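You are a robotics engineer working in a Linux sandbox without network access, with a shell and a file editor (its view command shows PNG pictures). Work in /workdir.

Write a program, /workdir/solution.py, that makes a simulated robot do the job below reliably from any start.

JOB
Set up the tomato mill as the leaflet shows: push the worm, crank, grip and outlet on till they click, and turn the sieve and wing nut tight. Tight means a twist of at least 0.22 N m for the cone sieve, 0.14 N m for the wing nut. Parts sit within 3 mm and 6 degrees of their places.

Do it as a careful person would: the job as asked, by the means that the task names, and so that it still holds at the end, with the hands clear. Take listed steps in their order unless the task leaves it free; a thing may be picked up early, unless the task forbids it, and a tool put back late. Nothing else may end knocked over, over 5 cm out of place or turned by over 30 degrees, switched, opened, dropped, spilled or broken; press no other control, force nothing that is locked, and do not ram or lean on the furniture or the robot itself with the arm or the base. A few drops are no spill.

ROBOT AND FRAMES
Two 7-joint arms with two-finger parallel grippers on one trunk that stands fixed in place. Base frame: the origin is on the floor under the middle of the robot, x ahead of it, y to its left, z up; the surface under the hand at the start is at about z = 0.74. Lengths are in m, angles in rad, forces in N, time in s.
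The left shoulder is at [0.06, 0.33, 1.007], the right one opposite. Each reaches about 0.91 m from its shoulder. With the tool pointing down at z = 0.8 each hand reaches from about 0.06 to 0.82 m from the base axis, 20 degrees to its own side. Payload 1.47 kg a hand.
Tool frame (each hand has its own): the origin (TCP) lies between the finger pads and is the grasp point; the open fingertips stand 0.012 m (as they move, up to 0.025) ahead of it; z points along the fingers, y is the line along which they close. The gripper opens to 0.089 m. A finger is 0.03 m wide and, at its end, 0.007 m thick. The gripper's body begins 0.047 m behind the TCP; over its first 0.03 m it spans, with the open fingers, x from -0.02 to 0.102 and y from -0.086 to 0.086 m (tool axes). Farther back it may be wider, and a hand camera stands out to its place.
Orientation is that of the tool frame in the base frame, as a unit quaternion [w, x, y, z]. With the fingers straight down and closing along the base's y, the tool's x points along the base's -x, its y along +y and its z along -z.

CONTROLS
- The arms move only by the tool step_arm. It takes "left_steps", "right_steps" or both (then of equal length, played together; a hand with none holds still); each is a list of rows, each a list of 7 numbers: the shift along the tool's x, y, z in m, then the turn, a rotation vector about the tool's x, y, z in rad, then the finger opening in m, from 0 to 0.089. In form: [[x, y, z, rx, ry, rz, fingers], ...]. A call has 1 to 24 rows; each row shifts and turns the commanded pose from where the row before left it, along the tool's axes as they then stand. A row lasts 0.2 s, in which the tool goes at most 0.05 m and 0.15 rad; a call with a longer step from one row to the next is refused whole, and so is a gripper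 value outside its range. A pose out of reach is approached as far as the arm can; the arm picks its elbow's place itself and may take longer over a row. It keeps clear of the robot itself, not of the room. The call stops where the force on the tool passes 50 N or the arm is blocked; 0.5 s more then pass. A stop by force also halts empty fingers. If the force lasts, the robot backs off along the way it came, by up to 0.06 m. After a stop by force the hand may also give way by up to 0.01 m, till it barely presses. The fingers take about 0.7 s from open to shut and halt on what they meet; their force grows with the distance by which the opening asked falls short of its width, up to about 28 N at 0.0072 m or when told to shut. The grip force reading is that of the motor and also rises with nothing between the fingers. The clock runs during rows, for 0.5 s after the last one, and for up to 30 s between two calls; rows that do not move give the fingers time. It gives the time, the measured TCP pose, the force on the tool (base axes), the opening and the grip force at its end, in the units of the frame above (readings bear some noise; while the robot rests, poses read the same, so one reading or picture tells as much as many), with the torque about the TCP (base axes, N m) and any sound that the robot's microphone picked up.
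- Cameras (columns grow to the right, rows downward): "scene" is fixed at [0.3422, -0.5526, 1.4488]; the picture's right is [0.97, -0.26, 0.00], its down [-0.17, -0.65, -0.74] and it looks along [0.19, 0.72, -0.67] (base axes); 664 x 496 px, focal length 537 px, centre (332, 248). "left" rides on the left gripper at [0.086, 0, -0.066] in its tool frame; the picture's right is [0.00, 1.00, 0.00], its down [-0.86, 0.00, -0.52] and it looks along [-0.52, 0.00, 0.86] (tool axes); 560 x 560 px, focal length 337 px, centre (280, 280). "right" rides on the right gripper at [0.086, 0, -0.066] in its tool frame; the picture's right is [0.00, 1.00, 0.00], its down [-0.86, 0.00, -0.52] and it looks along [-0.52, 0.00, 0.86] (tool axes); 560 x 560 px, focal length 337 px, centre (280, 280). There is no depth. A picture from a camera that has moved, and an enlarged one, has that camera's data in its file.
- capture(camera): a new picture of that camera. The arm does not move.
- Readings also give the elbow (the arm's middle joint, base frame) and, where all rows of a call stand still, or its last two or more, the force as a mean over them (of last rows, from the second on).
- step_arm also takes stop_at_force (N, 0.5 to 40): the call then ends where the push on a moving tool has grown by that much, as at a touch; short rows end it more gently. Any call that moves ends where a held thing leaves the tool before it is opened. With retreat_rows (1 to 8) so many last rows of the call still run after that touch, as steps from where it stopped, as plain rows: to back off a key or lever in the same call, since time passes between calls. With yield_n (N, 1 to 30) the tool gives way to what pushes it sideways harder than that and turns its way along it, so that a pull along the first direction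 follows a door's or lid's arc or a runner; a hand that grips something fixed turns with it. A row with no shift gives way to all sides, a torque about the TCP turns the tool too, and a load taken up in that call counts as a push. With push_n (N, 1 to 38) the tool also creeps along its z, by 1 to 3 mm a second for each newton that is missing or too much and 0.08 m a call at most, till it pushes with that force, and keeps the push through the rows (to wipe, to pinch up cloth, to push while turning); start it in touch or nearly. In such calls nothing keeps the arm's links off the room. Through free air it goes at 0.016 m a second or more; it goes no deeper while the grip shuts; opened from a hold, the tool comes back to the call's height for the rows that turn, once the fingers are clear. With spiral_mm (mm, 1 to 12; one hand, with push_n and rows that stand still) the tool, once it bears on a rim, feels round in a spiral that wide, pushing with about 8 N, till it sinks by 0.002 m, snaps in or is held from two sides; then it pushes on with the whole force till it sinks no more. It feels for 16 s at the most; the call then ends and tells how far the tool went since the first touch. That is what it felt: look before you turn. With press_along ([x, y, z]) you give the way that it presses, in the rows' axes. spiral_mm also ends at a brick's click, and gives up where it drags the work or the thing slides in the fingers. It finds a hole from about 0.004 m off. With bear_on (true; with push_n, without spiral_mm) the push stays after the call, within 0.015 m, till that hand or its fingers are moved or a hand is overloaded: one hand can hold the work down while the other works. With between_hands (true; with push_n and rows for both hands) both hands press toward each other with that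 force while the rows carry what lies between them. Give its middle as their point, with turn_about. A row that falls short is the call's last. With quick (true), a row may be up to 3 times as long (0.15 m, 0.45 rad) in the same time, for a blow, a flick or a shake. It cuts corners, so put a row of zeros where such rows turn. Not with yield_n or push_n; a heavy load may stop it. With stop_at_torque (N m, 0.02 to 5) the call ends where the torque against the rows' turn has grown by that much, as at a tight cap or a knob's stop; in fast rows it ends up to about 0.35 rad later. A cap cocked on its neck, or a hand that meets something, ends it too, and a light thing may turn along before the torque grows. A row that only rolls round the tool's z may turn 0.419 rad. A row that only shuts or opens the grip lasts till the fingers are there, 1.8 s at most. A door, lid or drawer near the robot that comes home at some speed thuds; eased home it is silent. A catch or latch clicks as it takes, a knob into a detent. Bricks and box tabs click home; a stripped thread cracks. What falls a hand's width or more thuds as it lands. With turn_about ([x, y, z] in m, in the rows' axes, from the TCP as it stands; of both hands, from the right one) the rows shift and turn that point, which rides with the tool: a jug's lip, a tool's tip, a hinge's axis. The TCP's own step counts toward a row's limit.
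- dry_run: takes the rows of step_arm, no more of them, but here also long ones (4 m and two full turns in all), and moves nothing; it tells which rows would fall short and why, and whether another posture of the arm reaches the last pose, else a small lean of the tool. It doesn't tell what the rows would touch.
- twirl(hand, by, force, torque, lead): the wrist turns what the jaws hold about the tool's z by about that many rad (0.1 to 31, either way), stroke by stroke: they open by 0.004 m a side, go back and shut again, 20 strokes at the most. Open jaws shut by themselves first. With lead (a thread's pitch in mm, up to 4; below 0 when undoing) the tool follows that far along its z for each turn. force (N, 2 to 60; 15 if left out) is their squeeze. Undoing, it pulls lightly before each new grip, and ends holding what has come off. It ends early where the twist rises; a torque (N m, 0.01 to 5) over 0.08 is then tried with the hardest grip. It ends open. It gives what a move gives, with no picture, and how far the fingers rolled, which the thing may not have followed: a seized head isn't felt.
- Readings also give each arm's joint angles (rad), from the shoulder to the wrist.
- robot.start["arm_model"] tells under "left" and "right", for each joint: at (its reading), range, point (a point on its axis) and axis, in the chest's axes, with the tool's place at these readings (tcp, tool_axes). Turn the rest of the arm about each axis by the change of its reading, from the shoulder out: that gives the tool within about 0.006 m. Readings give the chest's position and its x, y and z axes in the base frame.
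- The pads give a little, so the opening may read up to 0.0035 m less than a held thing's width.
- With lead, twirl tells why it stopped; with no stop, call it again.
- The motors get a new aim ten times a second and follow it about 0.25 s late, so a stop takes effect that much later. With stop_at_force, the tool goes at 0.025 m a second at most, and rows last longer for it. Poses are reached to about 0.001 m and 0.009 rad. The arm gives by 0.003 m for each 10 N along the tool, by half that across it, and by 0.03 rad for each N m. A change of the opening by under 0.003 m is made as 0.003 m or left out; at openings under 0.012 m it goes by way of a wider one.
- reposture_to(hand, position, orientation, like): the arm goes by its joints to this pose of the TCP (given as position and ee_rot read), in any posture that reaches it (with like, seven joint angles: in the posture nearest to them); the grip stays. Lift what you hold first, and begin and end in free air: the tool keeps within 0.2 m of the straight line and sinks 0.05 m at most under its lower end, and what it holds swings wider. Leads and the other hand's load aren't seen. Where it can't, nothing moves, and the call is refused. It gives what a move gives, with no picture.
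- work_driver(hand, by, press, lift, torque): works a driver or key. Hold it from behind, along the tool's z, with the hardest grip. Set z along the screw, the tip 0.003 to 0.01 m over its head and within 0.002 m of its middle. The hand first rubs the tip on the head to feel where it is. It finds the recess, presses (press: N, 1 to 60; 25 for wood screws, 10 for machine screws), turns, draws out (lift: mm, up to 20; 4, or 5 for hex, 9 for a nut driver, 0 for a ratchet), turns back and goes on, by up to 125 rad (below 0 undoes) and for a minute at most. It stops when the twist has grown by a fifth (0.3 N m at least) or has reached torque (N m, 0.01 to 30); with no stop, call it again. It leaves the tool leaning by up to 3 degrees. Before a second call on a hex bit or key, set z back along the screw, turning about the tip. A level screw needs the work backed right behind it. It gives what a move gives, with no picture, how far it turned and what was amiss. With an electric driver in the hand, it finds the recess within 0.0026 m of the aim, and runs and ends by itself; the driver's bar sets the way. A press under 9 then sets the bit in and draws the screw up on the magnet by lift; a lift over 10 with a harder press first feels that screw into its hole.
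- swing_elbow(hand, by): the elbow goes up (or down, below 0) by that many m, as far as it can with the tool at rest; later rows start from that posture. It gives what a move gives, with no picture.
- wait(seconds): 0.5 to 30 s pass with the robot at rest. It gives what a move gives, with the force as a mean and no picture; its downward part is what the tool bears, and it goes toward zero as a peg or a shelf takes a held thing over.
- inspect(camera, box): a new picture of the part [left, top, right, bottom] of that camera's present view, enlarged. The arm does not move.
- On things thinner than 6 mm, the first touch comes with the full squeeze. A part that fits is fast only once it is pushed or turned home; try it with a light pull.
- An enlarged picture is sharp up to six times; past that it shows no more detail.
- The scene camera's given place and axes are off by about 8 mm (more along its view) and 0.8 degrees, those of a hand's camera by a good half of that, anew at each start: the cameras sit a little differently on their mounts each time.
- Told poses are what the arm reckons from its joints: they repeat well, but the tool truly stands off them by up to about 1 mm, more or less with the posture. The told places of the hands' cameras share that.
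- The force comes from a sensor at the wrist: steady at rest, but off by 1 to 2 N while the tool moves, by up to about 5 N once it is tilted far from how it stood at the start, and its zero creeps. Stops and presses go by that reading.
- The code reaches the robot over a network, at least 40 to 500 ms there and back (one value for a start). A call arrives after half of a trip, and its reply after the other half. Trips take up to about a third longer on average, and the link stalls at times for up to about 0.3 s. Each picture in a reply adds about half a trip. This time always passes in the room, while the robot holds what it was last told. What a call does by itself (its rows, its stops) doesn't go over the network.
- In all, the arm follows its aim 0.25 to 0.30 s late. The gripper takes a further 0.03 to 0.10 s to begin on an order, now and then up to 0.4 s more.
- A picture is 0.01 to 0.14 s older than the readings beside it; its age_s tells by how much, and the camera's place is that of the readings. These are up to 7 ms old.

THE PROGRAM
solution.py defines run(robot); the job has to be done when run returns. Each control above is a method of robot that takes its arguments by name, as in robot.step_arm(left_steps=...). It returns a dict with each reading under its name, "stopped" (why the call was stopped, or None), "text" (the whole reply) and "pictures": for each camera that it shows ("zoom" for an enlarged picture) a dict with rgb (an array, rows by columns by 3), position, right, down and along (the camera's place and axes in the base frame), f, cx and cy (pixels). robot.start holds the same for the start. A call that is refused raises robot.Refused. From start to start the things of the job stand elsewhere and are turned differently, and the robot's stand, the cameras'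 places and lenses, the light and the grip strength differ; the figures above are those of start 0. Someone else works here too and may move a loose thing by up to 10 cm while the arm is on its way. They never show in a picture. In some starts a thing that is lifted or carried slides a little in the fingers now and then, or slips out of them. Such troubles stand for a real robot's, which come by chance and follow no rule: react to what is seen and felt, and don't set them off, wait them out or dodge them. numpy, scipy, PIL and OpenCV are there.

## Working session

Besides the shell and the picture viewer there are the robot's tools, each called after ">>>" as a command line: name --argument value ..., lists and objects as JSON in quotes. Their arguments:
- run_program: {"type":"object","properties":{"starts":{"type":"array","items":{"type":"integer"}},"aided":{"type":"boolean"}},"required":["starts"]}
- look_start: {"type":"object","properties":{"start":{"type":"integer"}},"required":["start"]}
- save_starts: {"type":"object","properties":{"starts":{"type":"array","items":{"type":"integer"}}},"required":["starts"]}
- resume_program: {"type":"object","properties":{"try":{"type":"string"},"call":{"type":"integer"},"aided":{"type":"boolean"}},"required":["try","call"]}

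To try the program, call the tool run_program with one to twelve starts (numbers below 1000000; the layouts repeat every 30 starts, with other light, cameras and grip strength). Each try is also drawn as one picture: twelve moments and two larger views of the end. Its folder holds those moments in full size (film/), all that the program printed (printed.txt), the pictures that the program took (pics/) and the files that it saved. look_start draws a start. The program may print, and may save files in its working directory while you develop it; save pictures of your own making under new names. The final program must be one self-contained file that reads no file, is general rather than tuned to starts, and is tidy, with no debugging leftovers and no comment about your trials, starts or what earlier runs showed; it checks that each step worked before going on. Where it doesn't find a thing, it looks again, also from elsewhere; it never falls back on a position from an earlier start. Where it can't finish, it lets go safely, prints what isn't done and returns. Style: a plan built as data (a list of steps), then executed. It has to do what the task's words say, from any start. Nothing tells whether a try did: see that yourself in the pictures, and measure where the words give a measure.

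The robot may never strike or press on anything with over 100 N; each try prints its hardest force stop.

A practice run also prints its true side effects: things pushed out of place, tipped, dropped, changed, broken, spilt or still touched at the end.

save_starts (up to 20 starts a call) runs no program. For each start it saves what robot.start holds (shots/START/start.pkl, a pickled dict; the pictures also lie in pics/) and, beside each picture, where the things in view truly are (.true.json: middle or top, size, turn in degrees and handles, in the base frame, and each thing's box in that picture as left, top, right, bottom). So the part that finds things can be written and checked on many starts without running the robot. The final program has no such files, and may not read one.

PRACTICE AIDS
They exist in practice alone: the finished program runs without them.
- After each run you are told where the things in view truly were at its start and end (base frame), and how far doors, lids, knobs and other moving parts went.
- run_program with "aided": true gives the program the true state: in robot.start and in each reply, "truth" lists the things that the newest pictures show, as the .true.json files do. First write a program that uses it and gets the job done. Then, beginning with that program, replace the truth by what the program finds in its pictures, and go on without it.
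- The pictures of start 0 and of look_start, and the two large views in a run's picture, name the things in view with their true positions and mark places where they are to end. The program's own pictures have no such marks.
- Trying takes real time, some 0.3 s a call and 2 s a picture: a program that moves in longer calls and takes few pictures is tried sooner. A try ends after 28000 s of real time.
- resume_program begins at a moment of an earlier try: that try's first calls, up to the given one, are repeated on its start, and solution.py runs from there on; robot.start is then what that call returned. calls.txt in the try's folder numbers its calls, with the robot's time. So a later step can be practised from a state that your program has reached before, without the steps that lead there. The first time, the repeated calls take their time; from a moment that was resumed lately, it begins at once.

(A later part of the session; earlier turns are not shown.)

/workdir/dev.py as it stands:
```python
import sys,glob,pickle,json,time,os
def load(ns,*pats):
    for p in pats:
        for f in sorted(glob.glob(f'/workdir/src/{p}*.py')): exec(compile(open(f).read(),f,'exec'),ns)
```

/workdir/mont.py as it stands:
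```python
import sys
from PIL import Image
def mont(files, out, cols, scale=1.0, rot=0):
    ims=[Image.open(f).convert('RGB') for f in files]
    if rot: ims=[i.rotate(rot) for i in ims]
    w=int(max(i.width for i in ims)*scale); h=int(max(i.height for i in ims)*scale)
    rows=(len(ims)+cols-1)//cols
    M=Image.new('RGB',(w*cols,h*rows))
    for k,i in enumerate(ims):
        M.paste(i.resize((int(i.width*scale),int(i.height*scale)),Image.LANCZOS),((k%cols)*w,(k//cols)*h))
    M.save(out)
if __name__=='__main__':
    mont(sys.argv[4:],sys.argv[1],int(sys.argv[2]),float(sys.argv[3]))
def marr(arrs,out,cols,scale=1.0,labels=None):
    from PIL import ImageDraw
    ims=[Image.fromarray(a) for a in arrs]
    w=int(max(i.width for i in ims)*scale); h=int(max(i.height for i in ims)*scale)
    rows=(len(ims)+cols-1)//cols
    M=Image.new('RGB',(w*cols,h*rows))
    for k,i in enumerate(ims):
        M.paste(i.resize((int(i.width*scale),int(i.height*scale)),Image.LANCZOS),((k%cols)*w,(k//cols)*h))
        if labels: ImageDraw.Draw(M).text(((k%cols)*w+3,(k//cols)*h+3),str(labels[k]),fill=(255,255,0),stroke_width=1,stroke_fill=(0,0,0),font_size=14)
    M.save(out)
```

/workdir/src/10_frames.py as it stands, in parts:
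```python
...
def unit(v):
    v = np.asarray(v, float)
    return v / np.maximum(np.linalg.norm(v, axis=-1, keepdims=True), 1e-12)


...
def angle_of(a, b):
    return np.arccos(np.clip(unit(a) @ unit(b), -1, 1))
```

```bash
cd /workdir && cat dims.py d1.py d2.py d3.py e1.py
```

```text
from dev import *
load(globals(),'00','10','20','30')
from mont import *
np.set_printoptions(precision=2,suppress=True,linewidth=200)
A,cal=pickle.load(open('surv.pkl','rb'))
def camT(i):
    h,n,p,r=A[i]; return aimed(p['position'],p['along'],p['right'])@twist(cal[h])
NO=np.zeros((0,3,3))
def draw(s,x,im=None):
    im=s.view.rgb.copy() if im is None else im
    _,px,n,c=s.trace(x); su=s.support(x)
    for p,k in zip(px,su): cv2.circle(im,tuple(np.round(p*16).astype(int).tolist()),14,(0,255,0) if k>0.4 else (0,80,255),-1,cv2.LINE_AA,4)
    return im
def dimfit(build,d0,T0,idx,fixed=(),dsig=1.5,reaches=(4,3,2,1.5,1,0.7,0.7),tilt=0.002,zs=0.5,cover=None,count=900,extra=None,camsig=[.15*MM]*3+[0.0003]*3):
    names=[k for k in d0 if k not in fixed]; nd=len(names)
    V=[View(A[i][2],A[i][0],None,None) for i in idx]
    sp=np.r_[np.full(nd,dsig),[5e-3,5e-3,zs*MM,tilt,tilt,0.1],np.tile(camsig,len(idx))]
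    def shp(x,k_=0): return build(**{**d0,**(extra[k_] if extra else {}),**{k:d0[k]+x[j] for j,k in enumerate(names)}})
    def world(x): return pose(T0[:3,3]+x[nd:nd+3])@turn(x[nd+3:nd+6])@pose(rotation=T0[:3,:3])
    def place(k): return lambda x: inverse(camT(idx[k])@twist(x[nd+6+6*k:nd+12+6*k]))@world(x)
    x=np.zeros(len(sp))
    for it,reach in enumerate(reaches):
        s0=shp(x); sh=[shp(x+np.eye(len(x))[j]*1e-5) for j in range(nd)]; terms=[]
        spr=sp.copy()
        if it<1: spr[:nd]*=0.02
        for k,v in enumerate(V):
            if extra: s0=shp(x,k); sh=[shp(x+np.eye(len(x))[j]*1e-5,k) for j in range(nd)]
            s=Sight(v,s0,place(k),NO if cover is None else cover(idx[k]),count); pts,px,n,c=s.trace(x)
            if len(pts)<5: continue
            mv=[(v.project(apply(s.place(x),b.on_edges(*s.marks)))-px)/1e-5 for b in sh]+[(v.project(apply(s.place(x+e*1e-6),pts))-px)/1e-6 for e in np.eye(len(x))[nd:]]
            J=(np.array(mv)*n).sum(-1).T*spr; sc=s.scale(x); w=max(2,reach*MM*sc); f,cl,rk=v.edges_across(px,n,w)
            terms.append((J,f,cl*rk,w,np.where(c,1,.5)/(1+(.4*MM*sc)**2)))
        step=np.zeros(len(x))
        for nar in np.geomspace(.7,.25,12):
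            M,b=np.eye(len(x)),-x/spr
            for J,f,cl,w,tr in terms:
                near=cl*np.exp(-.5*((f-(J@step)[:,None])/(nar*w))**2); t=near.sum(1); wt=tr/(t+.3)
                M+=J.T@(J*(wt*t)[:,None]); b+=J.T@(wt*(near*f).sum(1))
            step=np.linalg.solve(M,b)
        x+=step*spr
    s0=shp(x); S=[Sight(v,shp(x,k),place(k),NO if cover is None else cover(idx[k]),500) for k,v in enumerate(V)]
    print(build.__name__,{k:round(float(d0[k]+x[j]),2) for j,k in enumerate(names)},'\n  pos',world(x)[:3,3]*1000,np.degrees(x[nd+3:nd+6]),'sup',np.array([s.support(x).mean() for s in S]),'cam',np.abs(x[nd+6:].reshape(-1,6)[:,:3]).max(1)*1000)
    return [draw(s,x) for s in S]
from dims import *
AY=aimed((0,0,0),Y,Z)
def mill(rb,rr,ym,y1,y2,y3,y4,ye,yb,rboss,rh,rbore,rch,rt,zt,rti,rtc,yc,bx,by,zb,rf,rc,zc,H):
    return Shape(lathe([(rh,yb),(rboss,yb),(rboss,ye),(rb,ye),(rb,y4),(rr,y4),(rr,y3),(rb,y3),(rb,y2),(rr,y2),(rr,y1),(rb,y1),(rb,ym),(rch,ym),(rbore,ym-1.5),(rbore,-32),(rh,-32),(rh,yb)],AY),
      lathe([(rti,18),(rt,10),(rt,zt),(rtc,zt),(rti,zt-2),(rti,18)]),
      lathe([(0,zb-H),(rf,zb-H),(rc,zc-H),(12,-42),(16,-26),(0,-26)],shift(y=yc*MM)),
      prism(rounded(bx,by,1.5,3),-H,zb-H,shift(y=yc*MM)))
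I=dimfit(mill,dict(rb=26,rr=28,ym=57,y1=43.5,y2=38,y3=-26,y4=-32,ye=-36,yb=-45,rboss=14,rh=6.3,rbore=21,rch=22.5,rt=23,zt=54,rti=18.5,rtc=20,yc=7,bx=45,by=40,zb=6,rf=25,rc=14,zc=22,H=131),shift(0.65,0.0175,0.871),[12,14,15,70,73,76,50,81,86],zs=2,fixed=())
marr(I,'v/m1.png',3)
from dims import *
def yaw(a): return turn(Z*np.radians(a))
def worm(z1,z2,L,rt,rs,ro,rc,zt,ro2,rc2,pitch,power,ramp,hand):
    z=np.linspace(z2,L,88)[:,None]; a=np.arange(20)*2*np.pi/20+hand*2*np.pi*(z-z2)/(20+pitch/10)
    outer=np.interp(z,[zt,L],[ro,ro2]); core=np.interp(z,[zt,L],[rc,rc2])
    r=core+(outer-core)*(0.5+0.5*np.cos(np.arange(20)*2*np.pi/20))**power*np.minimum(1,0.3+(z-z2)/ramp)
    rings=np.stack([r*np.cos(a),r*np.sin(a),z+0*a],-1)*MM
    return Shape(np.concatenate([rings[:1]*Z,rings,rings[-1:]*Z]),lathe([(0,0),(rt-.8,0),(rt,.8),(rt,z1),(rs-.8,z1),(rs,z1+.8),(rs,z2),(0,z2)],sides=24))
def crank(rh,lh,ri,za,ta,wa,rb,zb0,zb1,rp,zp,D):
    return Shape(lathe([(ri,0),(rh,0),(rh,lh),(ri,lh),(ri,0)]),prism([(10,-wa),(D-10,-wa),(D-10,wa),(10,wa)],za-ta,za+ta),lathe([(0,zb0),(rb,zb0),(rb,zb1),(rp,zb1),(rp,zp-.8),(rp-.8,zp),(0,zp)],shift(D*MM)))
def nut(r,h,ri,t,x1,z1,x2,z2,z3,x4,zt,x5,z5):
    W=[(x1,z1),(x2,z2),(x2,zt-1.5),(x2-1.5,zt),(x4,zt),(x5,z5)]
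    return Shape(lathe([(ri,0),(r,0),(r,h),(ri,h),(ri,0)]),*[prism(W,-t,t,aimed((0,0,0),-s*Y,s*X)) for s in(1,-1)])
def bush(r,h,ri,rc,zc): return Shape(lathe([(rc,0),(r,0),(r,h),(rc,h),(ri,h-zc),(ri,zc),(rc,0)]))
def grip(r0,r1,z1,r2,f,h): return Shape(lathe([(0,0),(r0,0),(r1,z1),(r2,h-f),(r2-.13*f,h-.5*f),(r2-.5*f,h-.13*f),(r2-f,h),(0,h)]))
def pusher(r0,z0,rc,z1,r1,r2,z2,r3,z3,f,h): return Shape(lathe([(0,0),(r0,0),(r0,z0),(rc-1,z0),(rc,z0+1),(rc,z1-1),(rc-1,z1),(r1,z1),(r2,z2),(r3,z3),(r3,h-f),(r3-.13*f,h-.5*f),(r3-.5*f,h-.13*f),(r3-f,h),(0,h)]))
def sieve(rf,zf,r1,z1,r2,z2,r3,h,ri): return Shape(lathe([(21,0),(rf,0),(rf,zf),(r1,zf),(r1,z1),(r2,z2),(r3,h),(ri,h),(21,0)]))
def outlet(r0,z1,r1,h,ri,rj): return Shape(lathe([(rj,0),(r0,0),(r0,z1),(r1,h),(ri,h),(rj,z1),(rj,0)]))
def hopper(r0,z0,r1,z1,h,ri,zi,rk,zk,rb): return Shape(lathe([(rb,0),(r0,0),(r0,z0),(r1,z1),(r1,h),(ri,h),(ri,zi),(rk,zk),(rb,zk),(rb,0)],sides=60))
def cup(r0,r1,h,ri,zb): return Shape(lathe([(0,0),(r0,0),(r1,h-.7),(ri,h-.7),(r0-3,zb),(0,zb)]))
def dish(a,b,r,s,h,t):
    return Shape(np.array([np.c_[rounded(a-i,b-i,r-i)*k,np.full(20,z)] for i,z,k in[(s,0,0),(s,0,1),(0,h-1,1),(1,h,1),(t,h,1),(s+t,3,1),(s+t,3,0)]])*MM)
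I=[]
wa=yaw(88)[:3,0]
W=aimed(np.array([0.431,0.171,0.766])-wa*0.1165,wa,Z)
d=dict(z1=15,z2=60,L=233,rt=3.9,rs=6,ro=20,rc=12,zt=145,ro2=10,rc2=6.5,pitch=0,power=2,ramp=8,hand=1)
best=max((Sight(View(A[4][2],0,0,0),worm(**{**d,'hand':hd}),lambda x:inverse(camT(4))@W@yaw(a),NO).support(0,1.5*MM).mean(),a,hd) for a in range(0,360,30) for hd in(1,-1)); print(best)
I+=dimfit(worm,{**d,'hand':best[2]},W@yaw(best[1]),[4,5,6,44],fixed=['hand'],count=2000,reaches=(3,2,2,1.5,1,.7))[1:]
C=aimed([0.501,-0.019,0.7525],yaw(-9)[:3,1]*-1,yaw(-9)[:3,0])@shift(-0.045,0,-0.025)
I+=dimfit(crank,dict(rh=12.5,lh=20,ri=6.3,za=11,ta=3.5,wa=7,rb=12,zb0=4,zb1=20,rp=4,zp=50,D=90),C,[31,35,42,43,20],tilt=.02)[:2]
I+=dimfit(nut,dict(r=10,h=13,ri=4.3,t=2,x1=9,z1=3,x2=21,z2=13,z3=23,x4=15,zt=25,x5=8,z5=12),shift(.377,-.178,.74)@yaw(72),[32,36,45],reaches=(3,3,2,2,1.5,1,.7,.7),dsig=2)
I+=dimfit(bush,dict(r=14,h=10,ri=6.4,rc=7.4,zc=1),shift(.642,-.152,.74),[83,33,20],reaches=(2,1.5,1,.7,.5))[:1]
marr(I,'v/m1.png',3); I=[]
I+=dimfit(grip,dict(r0=10,r1=12.5,z1=32,r2=12.5,f=5,h=57),shift(.706,-.129,.74),[82,20,30])[:1]
I+=dimfit(pusher,dict(r0=13.3,z0=24,rc=19,z1=33,r1=11,r2=9,z2=67,r3=14,z3=91,f=7,h=113),shift(.498,-.118,.74),[39,20,30,13,40])[:1]
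I+=dimfit(sieve,dict(rf=30,zf=10,r1=24,z1=17,r2=15,z2=96,r3=14.5,h=109,ri=12),shift(.515,.238,.74),[17,7,19,63])[:2]
I+=dimfit(outlet,dict(r0=18.5,z1=21,r1=21,h=38,ri=17.5,rj=15),shift(.631,.141,.74),[66,16,50])[:1]
I+=dimfit(hopper,dict(r0=17.3,z0=12,r1=62,z1=56,h=76,ri=58.5,zi=58,rk=20,zk=20,rb=13.7),shift(.436,.39,.74),[64,46,63,51,3],dsig=3,reaches=(5,5,4,3,2,1.5,1))[:2]
I+=dimfit(cup,dict(r0=25,r1=28,h=46,ri=25,zb=3),shift(.721,.121,.74),[67,18,12,14])[:1]
I+=dimfit(dish,dict(a=42.5,b=57.5,r=14,s=3,h=36,t=3),shift(.657,.298,.74)@yaw(63),[65,8,17])[:1]
marr(I,'v/m2.png',3)
from dims import *
def yaw(a): return turn(Z*np.radians(a))
def worm(z1,z2,L,rt,rs,ro,rc,zt,ro2,rc2,pitch,power,ramp,hand):
    z=np.linspace(z2,L,88)[:,None]; a=np.arange(20)*2*np.pi/20+hand*2*np.pi*(z-z2)/(20+pitch/10)
    outer=np.interp(z,[zt,L],[ro,ro2]); core=np.interp(z,[zt,L],[rc,rc2])
    r=core+(outer-core)*(0.5+0.5*np.cos(np.arange(20)*2*np.pi/20))**power*np.minimum(1,0.3+(z-z2)/ramp)
    rings=np.stack([r*np.cos(a),r*np.sin(a),z+0*a],-1)*MM
    return Shape(np.concatenate([rings[:1]*Z,rings,rings[-1:]*Z]),lathe([(0,0),(rt-.8,0),(rt,.8),(rt,z1),(rs-.8,z1),(rs,z1+.8),(rs,z2),(0,z2)],sides=24))
def crank(rh,lh,ri,za,ta,wa,rb,zb0,zb1,rp,zp,D):
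    return Shape(lathe([(ri,0),(rh,0),(rh,lh),(ri,lh),(ri,0)]),prism([(10,-wa),(D-10,-wa),(D-10,wa),(10,wa)],za-ta,za+ta),lathe([(0,zb0),(rb,zb0),(rb,zb1),(rp,zb1),(rp,zp-.8),(rp-.8,zp),(0,zp)],shift(D*MM)))
def nut(r,h,ri,t,x1,z1,x2,z2,z3,x4,zt,x5,z5):
    W=[(x1,z1),(x2,z2),(x2,zt-1.5),(x2-1.5,zt),(x4,zt),(x5,z5)]
    return Shape(lathe([(ri,0),(r,0),(r,h),(ri,h),(ri,0)]),*[prism(W,-t,t,aimed((0,0,0),-s*Y,s*X)) for s in(1,-1)])
def bush(r,h,ri,rc,zc): return Shape(lathe([(rc,0),(r,0),(r,h),(rc,h),(ri,h-zc),(ri,zc),(rc,0)]))
def grip(r0,r1,z1,r2,f,h): return Shape(lathe([(0,0),(r0,0),(r1,z1),(r2,h-f),(r2-.13*f,h-.5*f),(r2-.5*f,h-.13*f),(r2-f,h),(0,h)]))
def pusher(r0,z0,rc,z1,r1,r2,z2,r3,z3,f,h): return Shape(lathe([(0,0),(r0,0),(r0,z0),(rc-1,z0),(rc,z0+1),(rc,z1-1),(rc-1,z1),(r1,z1),(r2,z2),(r3,z3),(r3,h-f),(r3-.13*f,h-.5*f),(r3-.5*f,h-.13*f),(r3-f,h),(0,h)]))
def sieve(rf,zf,r1,z1,r2,z2,r3,h,ri): return Shape(lathe([(21,0),(rf,0),(rf,zf),(r1,zf),(r1,z1),(r2,z2),(r3,h),(ri,h),(21,0)]))
def outlet(r0,z1,r1,h,ri,rj): return Shape(lathe([(rj,0),(r0,0),(r0,z1),(r1,h),(ri,h),(rj,z1),(rj,0)]))
def hopper(r0,z0,r1,z1,h,ri,zi,rk,zk,rb): return Shape(lathe([(rb,0),(r0,0),(r0,z0),(r1,z1),(r1,h),(ri,h),(ri,zi),(rk,zk),(rb,zk),(rb,0)],sides=60))
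def cup(r0,r1,h,ri,zb): return Shape(lathe([(0,0),(r0,0),(r1,h-.7),(ri,h-.7),(r0-3,zb),(0,zb)]))
def dish(a,b,r,s,h,t):
    return Shape(np.array([np.c_[rounded(a-i,b-i,r-i)*k,np.full(20,z)] for i,z,k in[(s,0,0),(s,0,1),(0,h-1,1),(1,h,1),(t,h,1),(s+t,3,1),(s+t,3,0)]])*MM)
I=[]
wa=yaw(88)[:3,0]
W=aimed(np.array([0.431,0.171,0.766])-wa*0.1165,wa,Z)
d=dict(z1=16,z2=62,L=233,rt=3.9,rs=6,ro=20.5,rc=12.5,zt=147,ro2=11,rc2=6.8,pitch=1,power=2,ramp=4,hand=1)
I+=dimfit(worm,d,W@yaw(156),[4,5,6,44],fixed=['hand'],count=2000,reaches=(2,1.5,1,.7,.7))[1:2]
I+=dimfit(hopper,dict(r0=17.3,z0=16,r1=61.5,z1=55,h=76,ri=58.5,zi=58,rk=22,zk=22,rb=14.4),shift(.436,.39,.74),[64,46,63,51,3],reaches=(2,2,1.5,1,1))[1:2]
def dish(a,b,r,s,h,t,r2,f):
    return Shape(np.array([np.c_[rounded(a-i,b-i,rr)*k,np.full(20,z)] for i,z,k,rr in[(s+f,0,0,r2),(s+f,0,1,r2-f),(s,f,1,r2),(0,h,1,r),(t,h,1,r-t),(s+t,8,1,r2-t),(s+t+1,5,1,r2-t-1),(s+t+3,3.5,1,r2-t-3),(s+t+6,3,1,r2-t-5),(s+t,3,0,r2)]])*MM)
I+=dimfit(dish,dict(a=42.5,b=57.5,r=14,s=2,h=35.3,t=3,r2=13,f=2),shift(.6575,.2985,.7405)@yaw(63),[65,8,17,19],reaches=(1.5,1.5,1.2,1,.7,.7),dsig=.7)[:3]
def tip(gap): return 12+np.sqrt(55**2-(gap/2-8.99)**2)-42.04
def fingers(gap,pw,pz,pr_,y1,w,r,y2,L,rw,rz,rr,y3):
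    out=[]
    for s in(1,-1):
        P=aimed([0,s*gap/2*MM,tip(gap)*MM],s*Y,-s*X)
        out+=[prism(rounded(pw,19,pr_)+[0,-pz-19],0,y1,P),prism(rounded(w,L/2,r)+[0,-L/2],y1,y2,P),prism(rounded(rw,22,rr)+[0,-rz-22],y2,y3,P)]
    return Shape(*out)
def qpose(r,h):
    q=r[h+'_ee_rot']; return pose(r[h+'_position'],Rotation.from_quat([*q[1:],q[0]]).as_matrix())
d=dict(gap=0,pw=15,pz=1,pr_=3,y1=1,w=16,r=4,y2=6.5,L=41,rw=8.5,rz=9.5,rr=6,y3=12.5)
for idx in ([92,94,96],[98,89]):
    I+=dimfit(fingers,d,qpose(A[idx[0]][3],'left'),idx,fixed=['gap'],extra=[dict(gap=A[i][3]['left_finger_gap']*1000) for i in idx],zs=3,reaches=(3,2,1,.7,.5))[:1]
idx=[51,53,56,58,60,62]
print(qpose(A[51][3],'left')[:3,3]*1000)
I+=dimfit(fingers,d,qpose(A[51][3],'left'),idx,fixed=['gap'],extra=[dict(gap=A[i][3]['left_finger_gap']*1000) for i in idx],zs=3,reaches=(2,1.5,1,.7,.5,.3),camsig=[1e-5]*6)[2:5:2]
marr(I,'v/m1.png',3)
import sys,pickle,time
def qpose(r,h):
    q=r[h+'_ee_rot']; return pose(r[h+'_position'],Rotation.from_quat([*q[1:],q[0]]).as_matrix())
CA=np.arcsin(0.517)
MOUNT=pose([0.0864,0,-0.0667],np.column_stack([[0,1,0],[-np.cos(CA),0,-np.sin(CA)],[-np.sin(CA),0,np.cos(CA)]]))
def proj(p,P):
    d=np.asarray(P,float)-p['position']; z=d@p['along']
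    return np.stack([p['cx']+p['f']*(d@p['right'])/z,p['cy']+p['f']*(d@p['down'])/z],-1)
def run(robot):
    sys.stdout=open('log.txt','w',buffering=1)
    np.set_printoptions(precision=3,suppress=True,linewidth=200)
    ch={h:Chain(robot.start['arm_model'][h],shift(z=1.007)) for h in HANDS}
    S={'r':robot.start}; out=[]; rng=np.random.default_rng(0)
    def go(h,T):
        c=ch[h]; q0=np.array(S['r'][h+'_joint angles'])
        q,ok=c.solve(T,q0+rng.normal(size=(400,7))*0.8,40,0.1)
        L=c.links(q); el=(L[:,3]@np.r_[c.points[3]+0.09*c.axes[3],1])[:,:3]
        ok&=(c.room(q)>0.1)&(el[:,1]<0.42)&(el[:,2]>1.1)
        if not ok.any(): print('no ik'); return False
        q=q[ok]; q=q[np.argmin((((q-q0)*[1,1,1,1,1,1,.3])**2).sum(1))]
        t=S['r']['t']; w=time.time()
        try: r=S['r']=robot.reposture_to(hand=h,position=T[:3,3].tolist(),orientation=np.roll(Rotation.from_matrix(T[:3,:3]).as_quat(),1).tolist(),like=q.tolist())
        except robot.Refused as e: print('refused',e,q0,q); return False
        print(h,r['stopped'],'dt',round(r['t']-t,1),round(time.time()-w,1),'move',abs(q-q0).max().round(2),'q',q,'dq',np.array(r[h+'_joint angles'])-q,'err',untwist(inverse(T)@qpose(r,h))*1000)
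        r=S['r']=robot.wait(seconds=0.5); print('    after wait',untwist(inverse(T)@qpose(r,h))*1000,r[h+'_contact_force'],r[h+'_wrist_torque'])
        return True
    def cam(tgt,along,down,dist):
        a=unit(along); return aimed(np.array(tgt)-a*dist,a,np.cross(down,a))@inverse(MOUNT)
    def snap(h,zs=(),name='full'):
        pic=robot.capture(camera=h)['pictures'][h]
        st={k:v for k,v in S['r'].items() if k not in('pictures','truth')}
        out.append((h,name,pic,st))
        for n,P,rad in zs:
            c=proj(pic,P); r=rad*pic['f']/((np.array(P)-pic['position'])@pic['along'])
            box=[int(max(0,c[0]-r)),int(max(0,c[1]-r)),int(min(pic['rgb'].shape[1],c[0]+r)),int(min(pic['rgb'].shape[0],c[1]+r))]
            try: out.append((h,n,robot.inspect(camera=h,box=box)['pictures']['zoom'],st))
            except Exception as e: print(n,e)
    def shot(h,tgt,along,down,dist,zs=()):
        if go(h,cam(tgt,along,down,dist)): snap(h,zs); snap('scene')
    def grip(h,g):
        S['r']=robot.step_arm(**{h+'_steps':[[0,0,0,0,0,0,g]]}); print('grip',g,S['r'][h+'_finger_gap'],S['r'][h+'_gripper_force'],S['r']['t'])
    T={t['name']:np.array(t['centre']) for t in robot.start['truth']}
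    M=np.array([0.645,0.02,0.89])
    for g in (0.089,0.06,0.04,0.025,0.01,0.0):
        grip('left',g); snap('left',name='fingers')
        out.append(('left','fz',robot.inspect(camera='left',box=[140,280,420,560])['pictures']['zoom'],out[-1][3]))
    grip('left',0.089)
    shot('left',[0.5,0.25,0.76],[0.3,0,-1],[1,0,0],0.35,[('hopper',T['red hopper'],0.08),('dish',T['sauce dish'],0.08),('outlet',T['skin outlet'],0.04),('cup',T['skin cup'],0.05)])
    shot('left',M,[0.4,-0.5,-0.7],[0,0,1],0.28,[('mill',M,0.07)])
    shot('left',M,[0.1,-0.9,-0.35],[0,0,1],0.25,[('mill',M,0.06)])
    shot('left',M,[0.0,-1,-0.02],[0,0,1],0.22,[('mill',M,0.05)])
    shot('left',M,[0.4,-0.5,-0.7],[0,0,1],0.3)
    G=aimed([0.5,0.2,1.0],-Z,-X)
    go('left',G)
    shot('right',M,[0.5,0.5,-0.7],[0,0,1],0.3,[('mill',M,0.07),('grip',T['crank grip'],0.04),('bush',T['brass bush'],0.03)])
    shot('right',M,[0.1,1,-0.2],[0,0,1],0.22,[('mill',M,0.06)])
    shot('right',[0.5,0.2,1.07],[0,1,0],[0,0,1],0.42,[('gripper',[0.5,0.2,1.1],0.16)])
    go('left',G@turn(Z*np.pi/2))
    for g in (0.089,0.04,0.0):
        grip('left',g); snap('right',[('gripper',[0.5,0.2,1.06],0.11)])
    go('left',G); snap('right',[('gripper',[0.5,0.2,1.02],0.06)])
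    shot('right',[0.25,0.3,1.2],[-0.2,1,0.2],[0,0,1],0.55)
    pickle.dump(out,open('survey.pkl','wb'))
```

```bash
cd /workdir && python -c "
import pickle
from mont import *
A,cal=pickle.load(open('surv.pkl','rb'))
print([(i,a[0],a[1]) for i,a in enumerate(A)])
marr([A[i][2]['rgb'] for i in (0,1,2)],'v/m1.png',3)
"; ls runs/003_start0/pics | head -40
```

```text
[(0, 'left', 'full'), (1, 'left', 'above'), (2, 'left', 'final'), (3, 'left', 'full'), (4, 'left', 'worm'), (5, 'left', 'wshaft'), (6, 'left', 'wtip'), (7, 'left', 'sieve'), (8, 'left', 'dish'), (9, 'left', 'full'), (10, 'left', 'mill'), (11, 'left', 'full'), (12, 'left', 'mill'), (13, 'left', 'full'), (14, 'left', 'mill'), (15, 'left', 'millhead'), (16, 'left', 'outlet'), (17, 'left', 'sieve'), (18, 'left', 'cup'), (19, 'left', 'dish'), (20, 'left', 'pusher'), (21, 'left', 'full'), (22, 'left', 'full'), (23, 'left', 'mill'), (24, 'left', 'full'), (25, 'left', 'mill'), (26, 'left', 'full'), (27, 'left', 'mill'), (28, 'left', 'full'), (29, 'left', 'full'), (30, 'right', 'full'), (31, 'right', 'crank'), (32, 'right', 'nut'), (33, 'right', 'bush'), (34, 'right', 'full'), (35, 'right', 'crank'), (36, 'right', 'nut'), (37, 'right', 'bush'), (38, 'right', 'grip'), (39, 'right', 'pusher'), (40, 'right', 'full'), (41, 'right', 'full'), (42, 'right', 'crank'), (43, 'right', 'crankhub'), (44, 'right', 'wshaft'), (45, 'right', 'nut'), (46, 'right', 'hopper'), (47, 'right', 'full'), (48, 'right', 'mill'), (49, 'right', 'full'), (50, 'right', 'mill'), (51, 'left', 'fingers'), (52, 'left', 'fz'), (53, 'left', 'fingers'), (54, 'left', 'fz'), (55, 'left', 'fingers'), (56, 'left', 'fz'), (57, 'left', 'fingers'), (58, 'left', 'fz'), (59, 'left', 'fingers'), (60, 'left', 'fz'), (61, 'left', 'fingers'), (62, 'left', 'fz'), (63,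 'left', 'full'), (64, 'left', 'hopper'), (65, 'left', 'dish'), (66, 'left', 'outlet'), (67, 'left', 'cup'), (68, 'scene', 'full'), (69, 'left', 'full'), (70, 'left', 'mill'), (71, 'scene', 'full'), (72, 'left', 'full'), (73, 'left', 'mill'), (74, 'scene', 'full'), (75, 'left', 'full'), (76, 'left', 'mill'), (77, 'scene', 'full'), (78, 'left', 'full'), (79, 'scene', 'full'), (80, 'right', 'full'), (81, 'right', 'mill'), (82, 'right', 'grip'), (83, 'right', 'bush'), (84, 'scene', 'full'), (85, 'right', 'full'), (86, 'right', 'mill'), (87, 'scene', 'full'), (88, 'right', 'full'), (89, 'right', 'gripper'), (90, 'scene', 'full'), (91, 'right', 'full'), (92, 'right', 'gripper'), (93, 'right', 'full'), (94, 'right', 'gripper'), (95, 'right', 'full'), (96, 'right', 'gripper'), (97, 'right', 'full'), (98, 'right', 'gripper'), (99, 'right', 'full'), (100, 'scene', 'full')]
000_left.json
000_left.png
000_right.json
000_right.png
000_scene.json
000_scene.png
002_left.json
002_left.png
003_zoom.json
003_zoom.png
004_zoom.json
004_zoom.png
005_zoom.json
005_zoom.png
006_zoom.json
006_zoom.png
007_zoom.json
007_zoom.png
008_zoom.json
008_zoom.png
009_zoom.json
009_zoom.png
011_zoom.json
011_zoom.png
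012_zoom.json
012_zoom.png
```

View /workdir/v/m1.png

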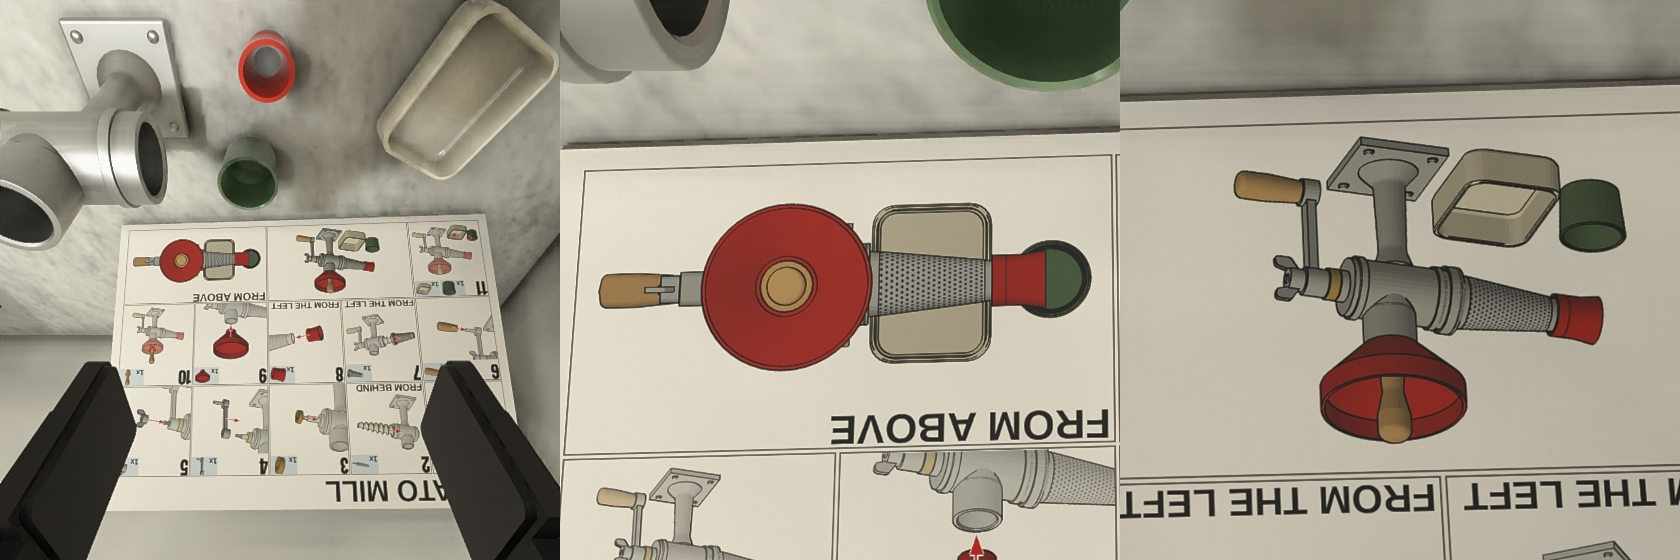

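View /workdir/start0/pics/000_scene.png

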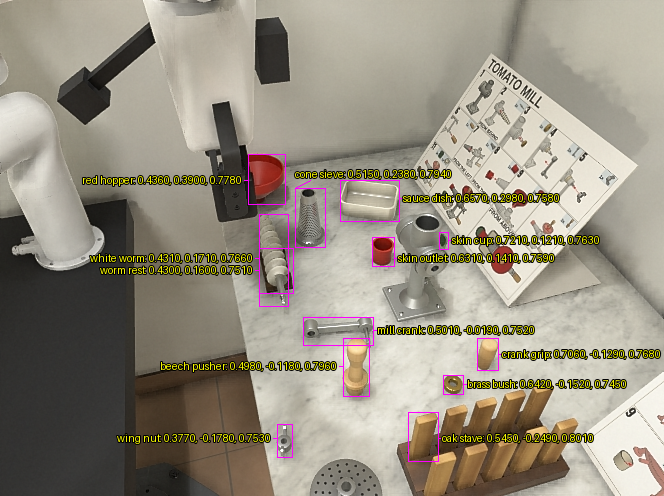

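```bash
cd /workdir && cat > lf.py <<'E'
from dims import *
p=A[1][2]; im=p['rgb']
# panel corners (approx) refine by line fits
g=cv2.cvtColor(im,cv2.COLOR_RGB2GRAY).astype(np.float32)
def line(a,b):
    a,b=np.array(a,float),np.array(b,float); n=unit((b-a)[::-1]*[-1,1]); P=[]
    for t in np.linspace(.05,.95,60):
        c=a+t*(b-a); o=np.arange(-2.5,2.6,.25); s=cv2.remap(g,(c+o[:,None]*n)[None].astype(np.float32),None,cv2.INTER_CUBIC)[0]
        P.append(c+o[np.argmin(s)]*n)
    vx,vy,x0,y0=cv2.fitLine(np.array(P,np.float32),cv2.DIST_HUBER,0,.01,.01).ravel()
    return np.cross([x0,y0,1],[x0+vx,y0+vy,1])
C=[(25,171),(552,155),(556,442),(4,455)]
L=[line(C[i],C[(i+1)%4]) for i in range(4)]
Q=np.array([np.cross(L[i-1],L[i]) for i in range(4)]); Q=Q[:,:2]/Q[:,2:]; print(Q)
K=np.array([[p['f'],0,p['cx']-.5],[0,p['f'],p['cy']-.5],[0,0,1]])
H=cv2.getPerspectiveTransform(np.float32([[1,1],[0,1],[0,0],[1,0]]),Q.astype(np.float32)); M=np.linalg.inv(K)@H
asp=np.linalg.norm(M[:,0])/np.linalg.norm(M[:,1]); print(asp,np.degrees(angle_of(M[:,0],M[:,1])))
W=1800; h=int(W/asp)
out=cv2.warpPerspective(im,H@np.diag([1/W,1/h,1]),(W,h),flags=cv2.WARP_INVERSE_MAP|cv2.INTER_CUBIC)
for x in range(0,W,50): cv2.line(out,(x,h-40),(x,h-(15 if x%100 else 0)),(0,0,255),1); 
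for x in range(0,W,100): cv2.putText(out,str(x),(x+2,h-45),0,.45,(0,0,255))
for y in range(0,h,50): cv2.line(out,(0,y),(30,y),(0,0,255),1); cv2.putText(out,str(y),(32,y+4),0,.45,(0,0,255))
Image.fromarray(out).save('v/m1.png'); np.save('v/above.npy',out)
E
python lf.py
```

```text
[[ 24.53 170.51]
 [551.06 154.53]
 [554.67 440.87]
 [  3.54 454.49]]
1.8453952117328822 90.0010987059784
```

View /workdir/v/m1.png

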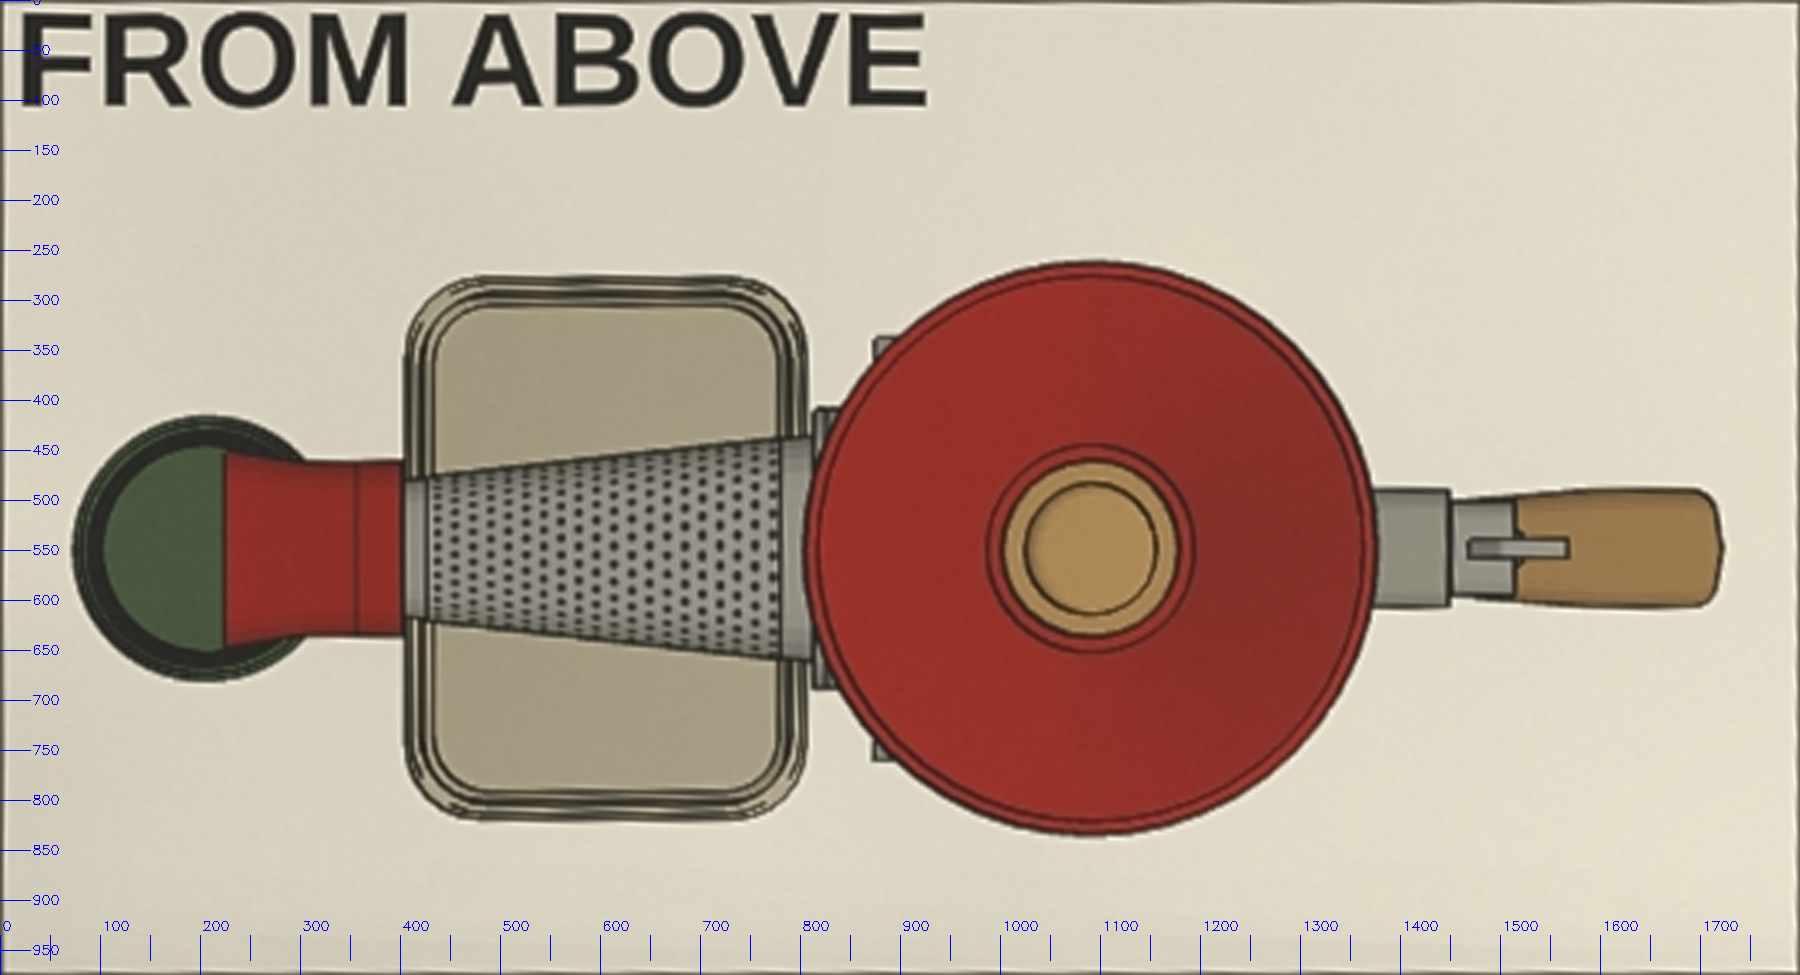

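```bash
cd /workdir && python -c "
import numpy as np
from scipy.signal import find_peaks
o=np.load('v/above.npy').astype(float).sum(2)
def pk(v):
    v=-np.log(v); i,_=find_peaks(v,prominence=.12); return np.round(i+.5*(v[i+1]-v[i-1])/(2*v[i]-v[i+1]-v[i-1]),1)
print(pk(o[544:554].mean(0))); print(pk(o[515:525].mean(0)))
for x in (205,606,1091,880,820,1410,1480,1640,370): print(x,pk(o[:,x-3:x+4].mean(1)))
"; python - <<'E'
import json
for t in json.load(open('/workdir/shots/0/pics/000_scene.true.json')) if False else []: print(t)
E
ls shots/0 shots/0/pics; cat shots/0/pics/*scene.true.json | head -c 3000
```

```text
[  34.    39.    43.    48.    51.8   57.2   75.9   81.2  100.1  224.
  355.7  401.6  426.6  437.2  454.6  472.5  490.4  508.   525.4  543.3
  560.8  578.6  596.   613.5  631.4  649.1  666.9  684.7  701.8  719.6
  737.4  754.8  771.4  779.8  791.4  804.9  817.5  986.8 1001.5 1025.3
 1155.7 1178.7 1193.6 1362.7 1375.4 1449.2 1468.2 1567.7 1720.5]
[  79.4   84.8  103.9  224.   355.6  401.7  426.6  437.1  454.7  472.4
  490.4  508.   525.6  543.3  560.8  578.6  596.   613.8  631.4  649.6
  666.8  684.7  701.8  719.6  736.7  755.   780.   806.3  819.   991.3
 1007.4 1032.8 1149.  1173.8 1189.7 1361.1 1373.6 1449.3 1514.3 1716.1]
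205 [ 57.9 422.9 442.1 654.3 674.1 921.  930. ]
606 [ 18.9  23.6  54.9  98.8 281.5 294.1 304.9 457.8 639.5 791.4 802.3 817.3
 921.1 924.2 929.9]
1091 [263.9 275.5 444.7 459.5 482.8 613.6 636.8 651.4 820.6 832.5]
880 [ 19.2  23.6  39.3  55.3  59.9  94.8  99.3 337.7 357.4 376.6 721.1 741.8
 759.1]
820 [ 47.8 409.7 458.6   nan 588.5 640.6 686.9 929.5]
1410 [491.  605.4 926.9]
1480 [500.9 538.9 557.4 595.5]
1640 [491.  605.2 925.5]
370 [ 69.8 463.3 632.9]
shots/0:
pics
start.pkl

shots/0/pics:
000_left.json
000_left.png
000_left.true.json
000_right.json
000_right.png
000_right.true.json
000_scene.json
000_scene.png
000_scene.true.json
{"time_s": 0.0, "things": [{"name": "brass bush", "centre": [0.642, -0.152, 0.745], "size": [0.028, 0.028, 0.01], "yaw": -152.0, "tilt": 0, "foot_top_z": [0.74, 0.75], "box": [443, 375, 463, 394]}, {"name": "red hopper", "centre": [0.436, 0.39, 0.778], "size": [0.124, 0.124, 0.076], "yaw": 28.0, "tilt": 0, "foot_top_z": [0.74, 0.816], "box": [248, 154, 285, 204]}, {"name": "beech pusher", "centre": [0.498, -0.118, 0.796], "size": [0.038, 0.038, 0.113], "yaw": 177.0, "tilt": 0, "foot_top_z": [0.74, 0.853], "box": [343, 338, 369, 396]}, {"name": "sauce dish", "centre": [0.657, 0.298, 0.758], "size": [0.085, 0.115, 0.036], "yaw": 63.0, "tilt": 0, "foot_top_z": [0.74, 0.776], "box": [340, 180, 399, 221]}, {"name": "skin cup", "centre": [0.721, 0.121, 0.763], "size": [0.056, 0.055, 0.046], "yaw": 150.0, "tilt": 0, "foot_top_z": [0.74, 0.786], "box": [439, 232, 448, 249]}, {"name": "white worm", "centre": [0.431, 0.171, 0.766], "size": [0.04, 0.04, 0.233], "yaw": 88.0, "tilt": 90, "foot_top_z": [0.746, 0.787], "box": [259, 214, 288, 306]}, {"name": "cone sieve", "centre": [0.515, 0.238, 0.794], "size": [0.06, 0.06, 0.109], "yaw": 110.0, "tilt": 0, "foot_top_z":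 [0.74, 0.849], "box": [295, 188, 325, 247]}, {"name": "skin outlet", "centre": [0.631, 0.141, 0.759], "size": [0.042, 0.042, 0.038], "yaw": -26.0, "tilt": 0, "foot_top_z": [0.74, 0.778], "box": [372, 237, 394, 266]}, {"name": "mill crank", "centre": [0.501, -0.019, 0.752], "size": [0.115, 0.025, 0.05], "yaw": -9.0, "tilt": 91, "foot_top_z": [0.739, 0.765], "box": [303, 317, 373, 345]}, {"name": "wing nut", "centre": [0.377, -0.178, 0.753], "size": [0.042, 0.02, 0.025], "yaw": 72.0, "tilt": 0, "foot_top_z": [0.74, 0.765], "box": [277, 424, 292, 457]}, {"name": "crank grip", "centre": [0.706, -0.129, 0.768], "size": [0.025, 0.025, 0.057], "yaw": -20.0, "tilt": 0, "foot_top_z": [0.74, 0.797], "box": [477, 338, 498, 370]}, {"name": "oak stave", "centre": [0.545, -0.249, 0.801], "size": [0.026, 0.01, 0.11], "yaw": -180.0, "tilt": 0, "foot_top_z": [0.746, 0.856], "box": [408, 412, 438, 461]}, {"name": "worm rest", "centre": [0.43, 0.16, 0.751], "size": [0.1, 0.048, 0.022], "yaw": -92.0, "tilt": 0, "foot_top_z": [0.74, 0.761], "box": [259, 248, 293, 293]}]}<string>:6: RuntimeWarning: invalid value encountered in divide
```

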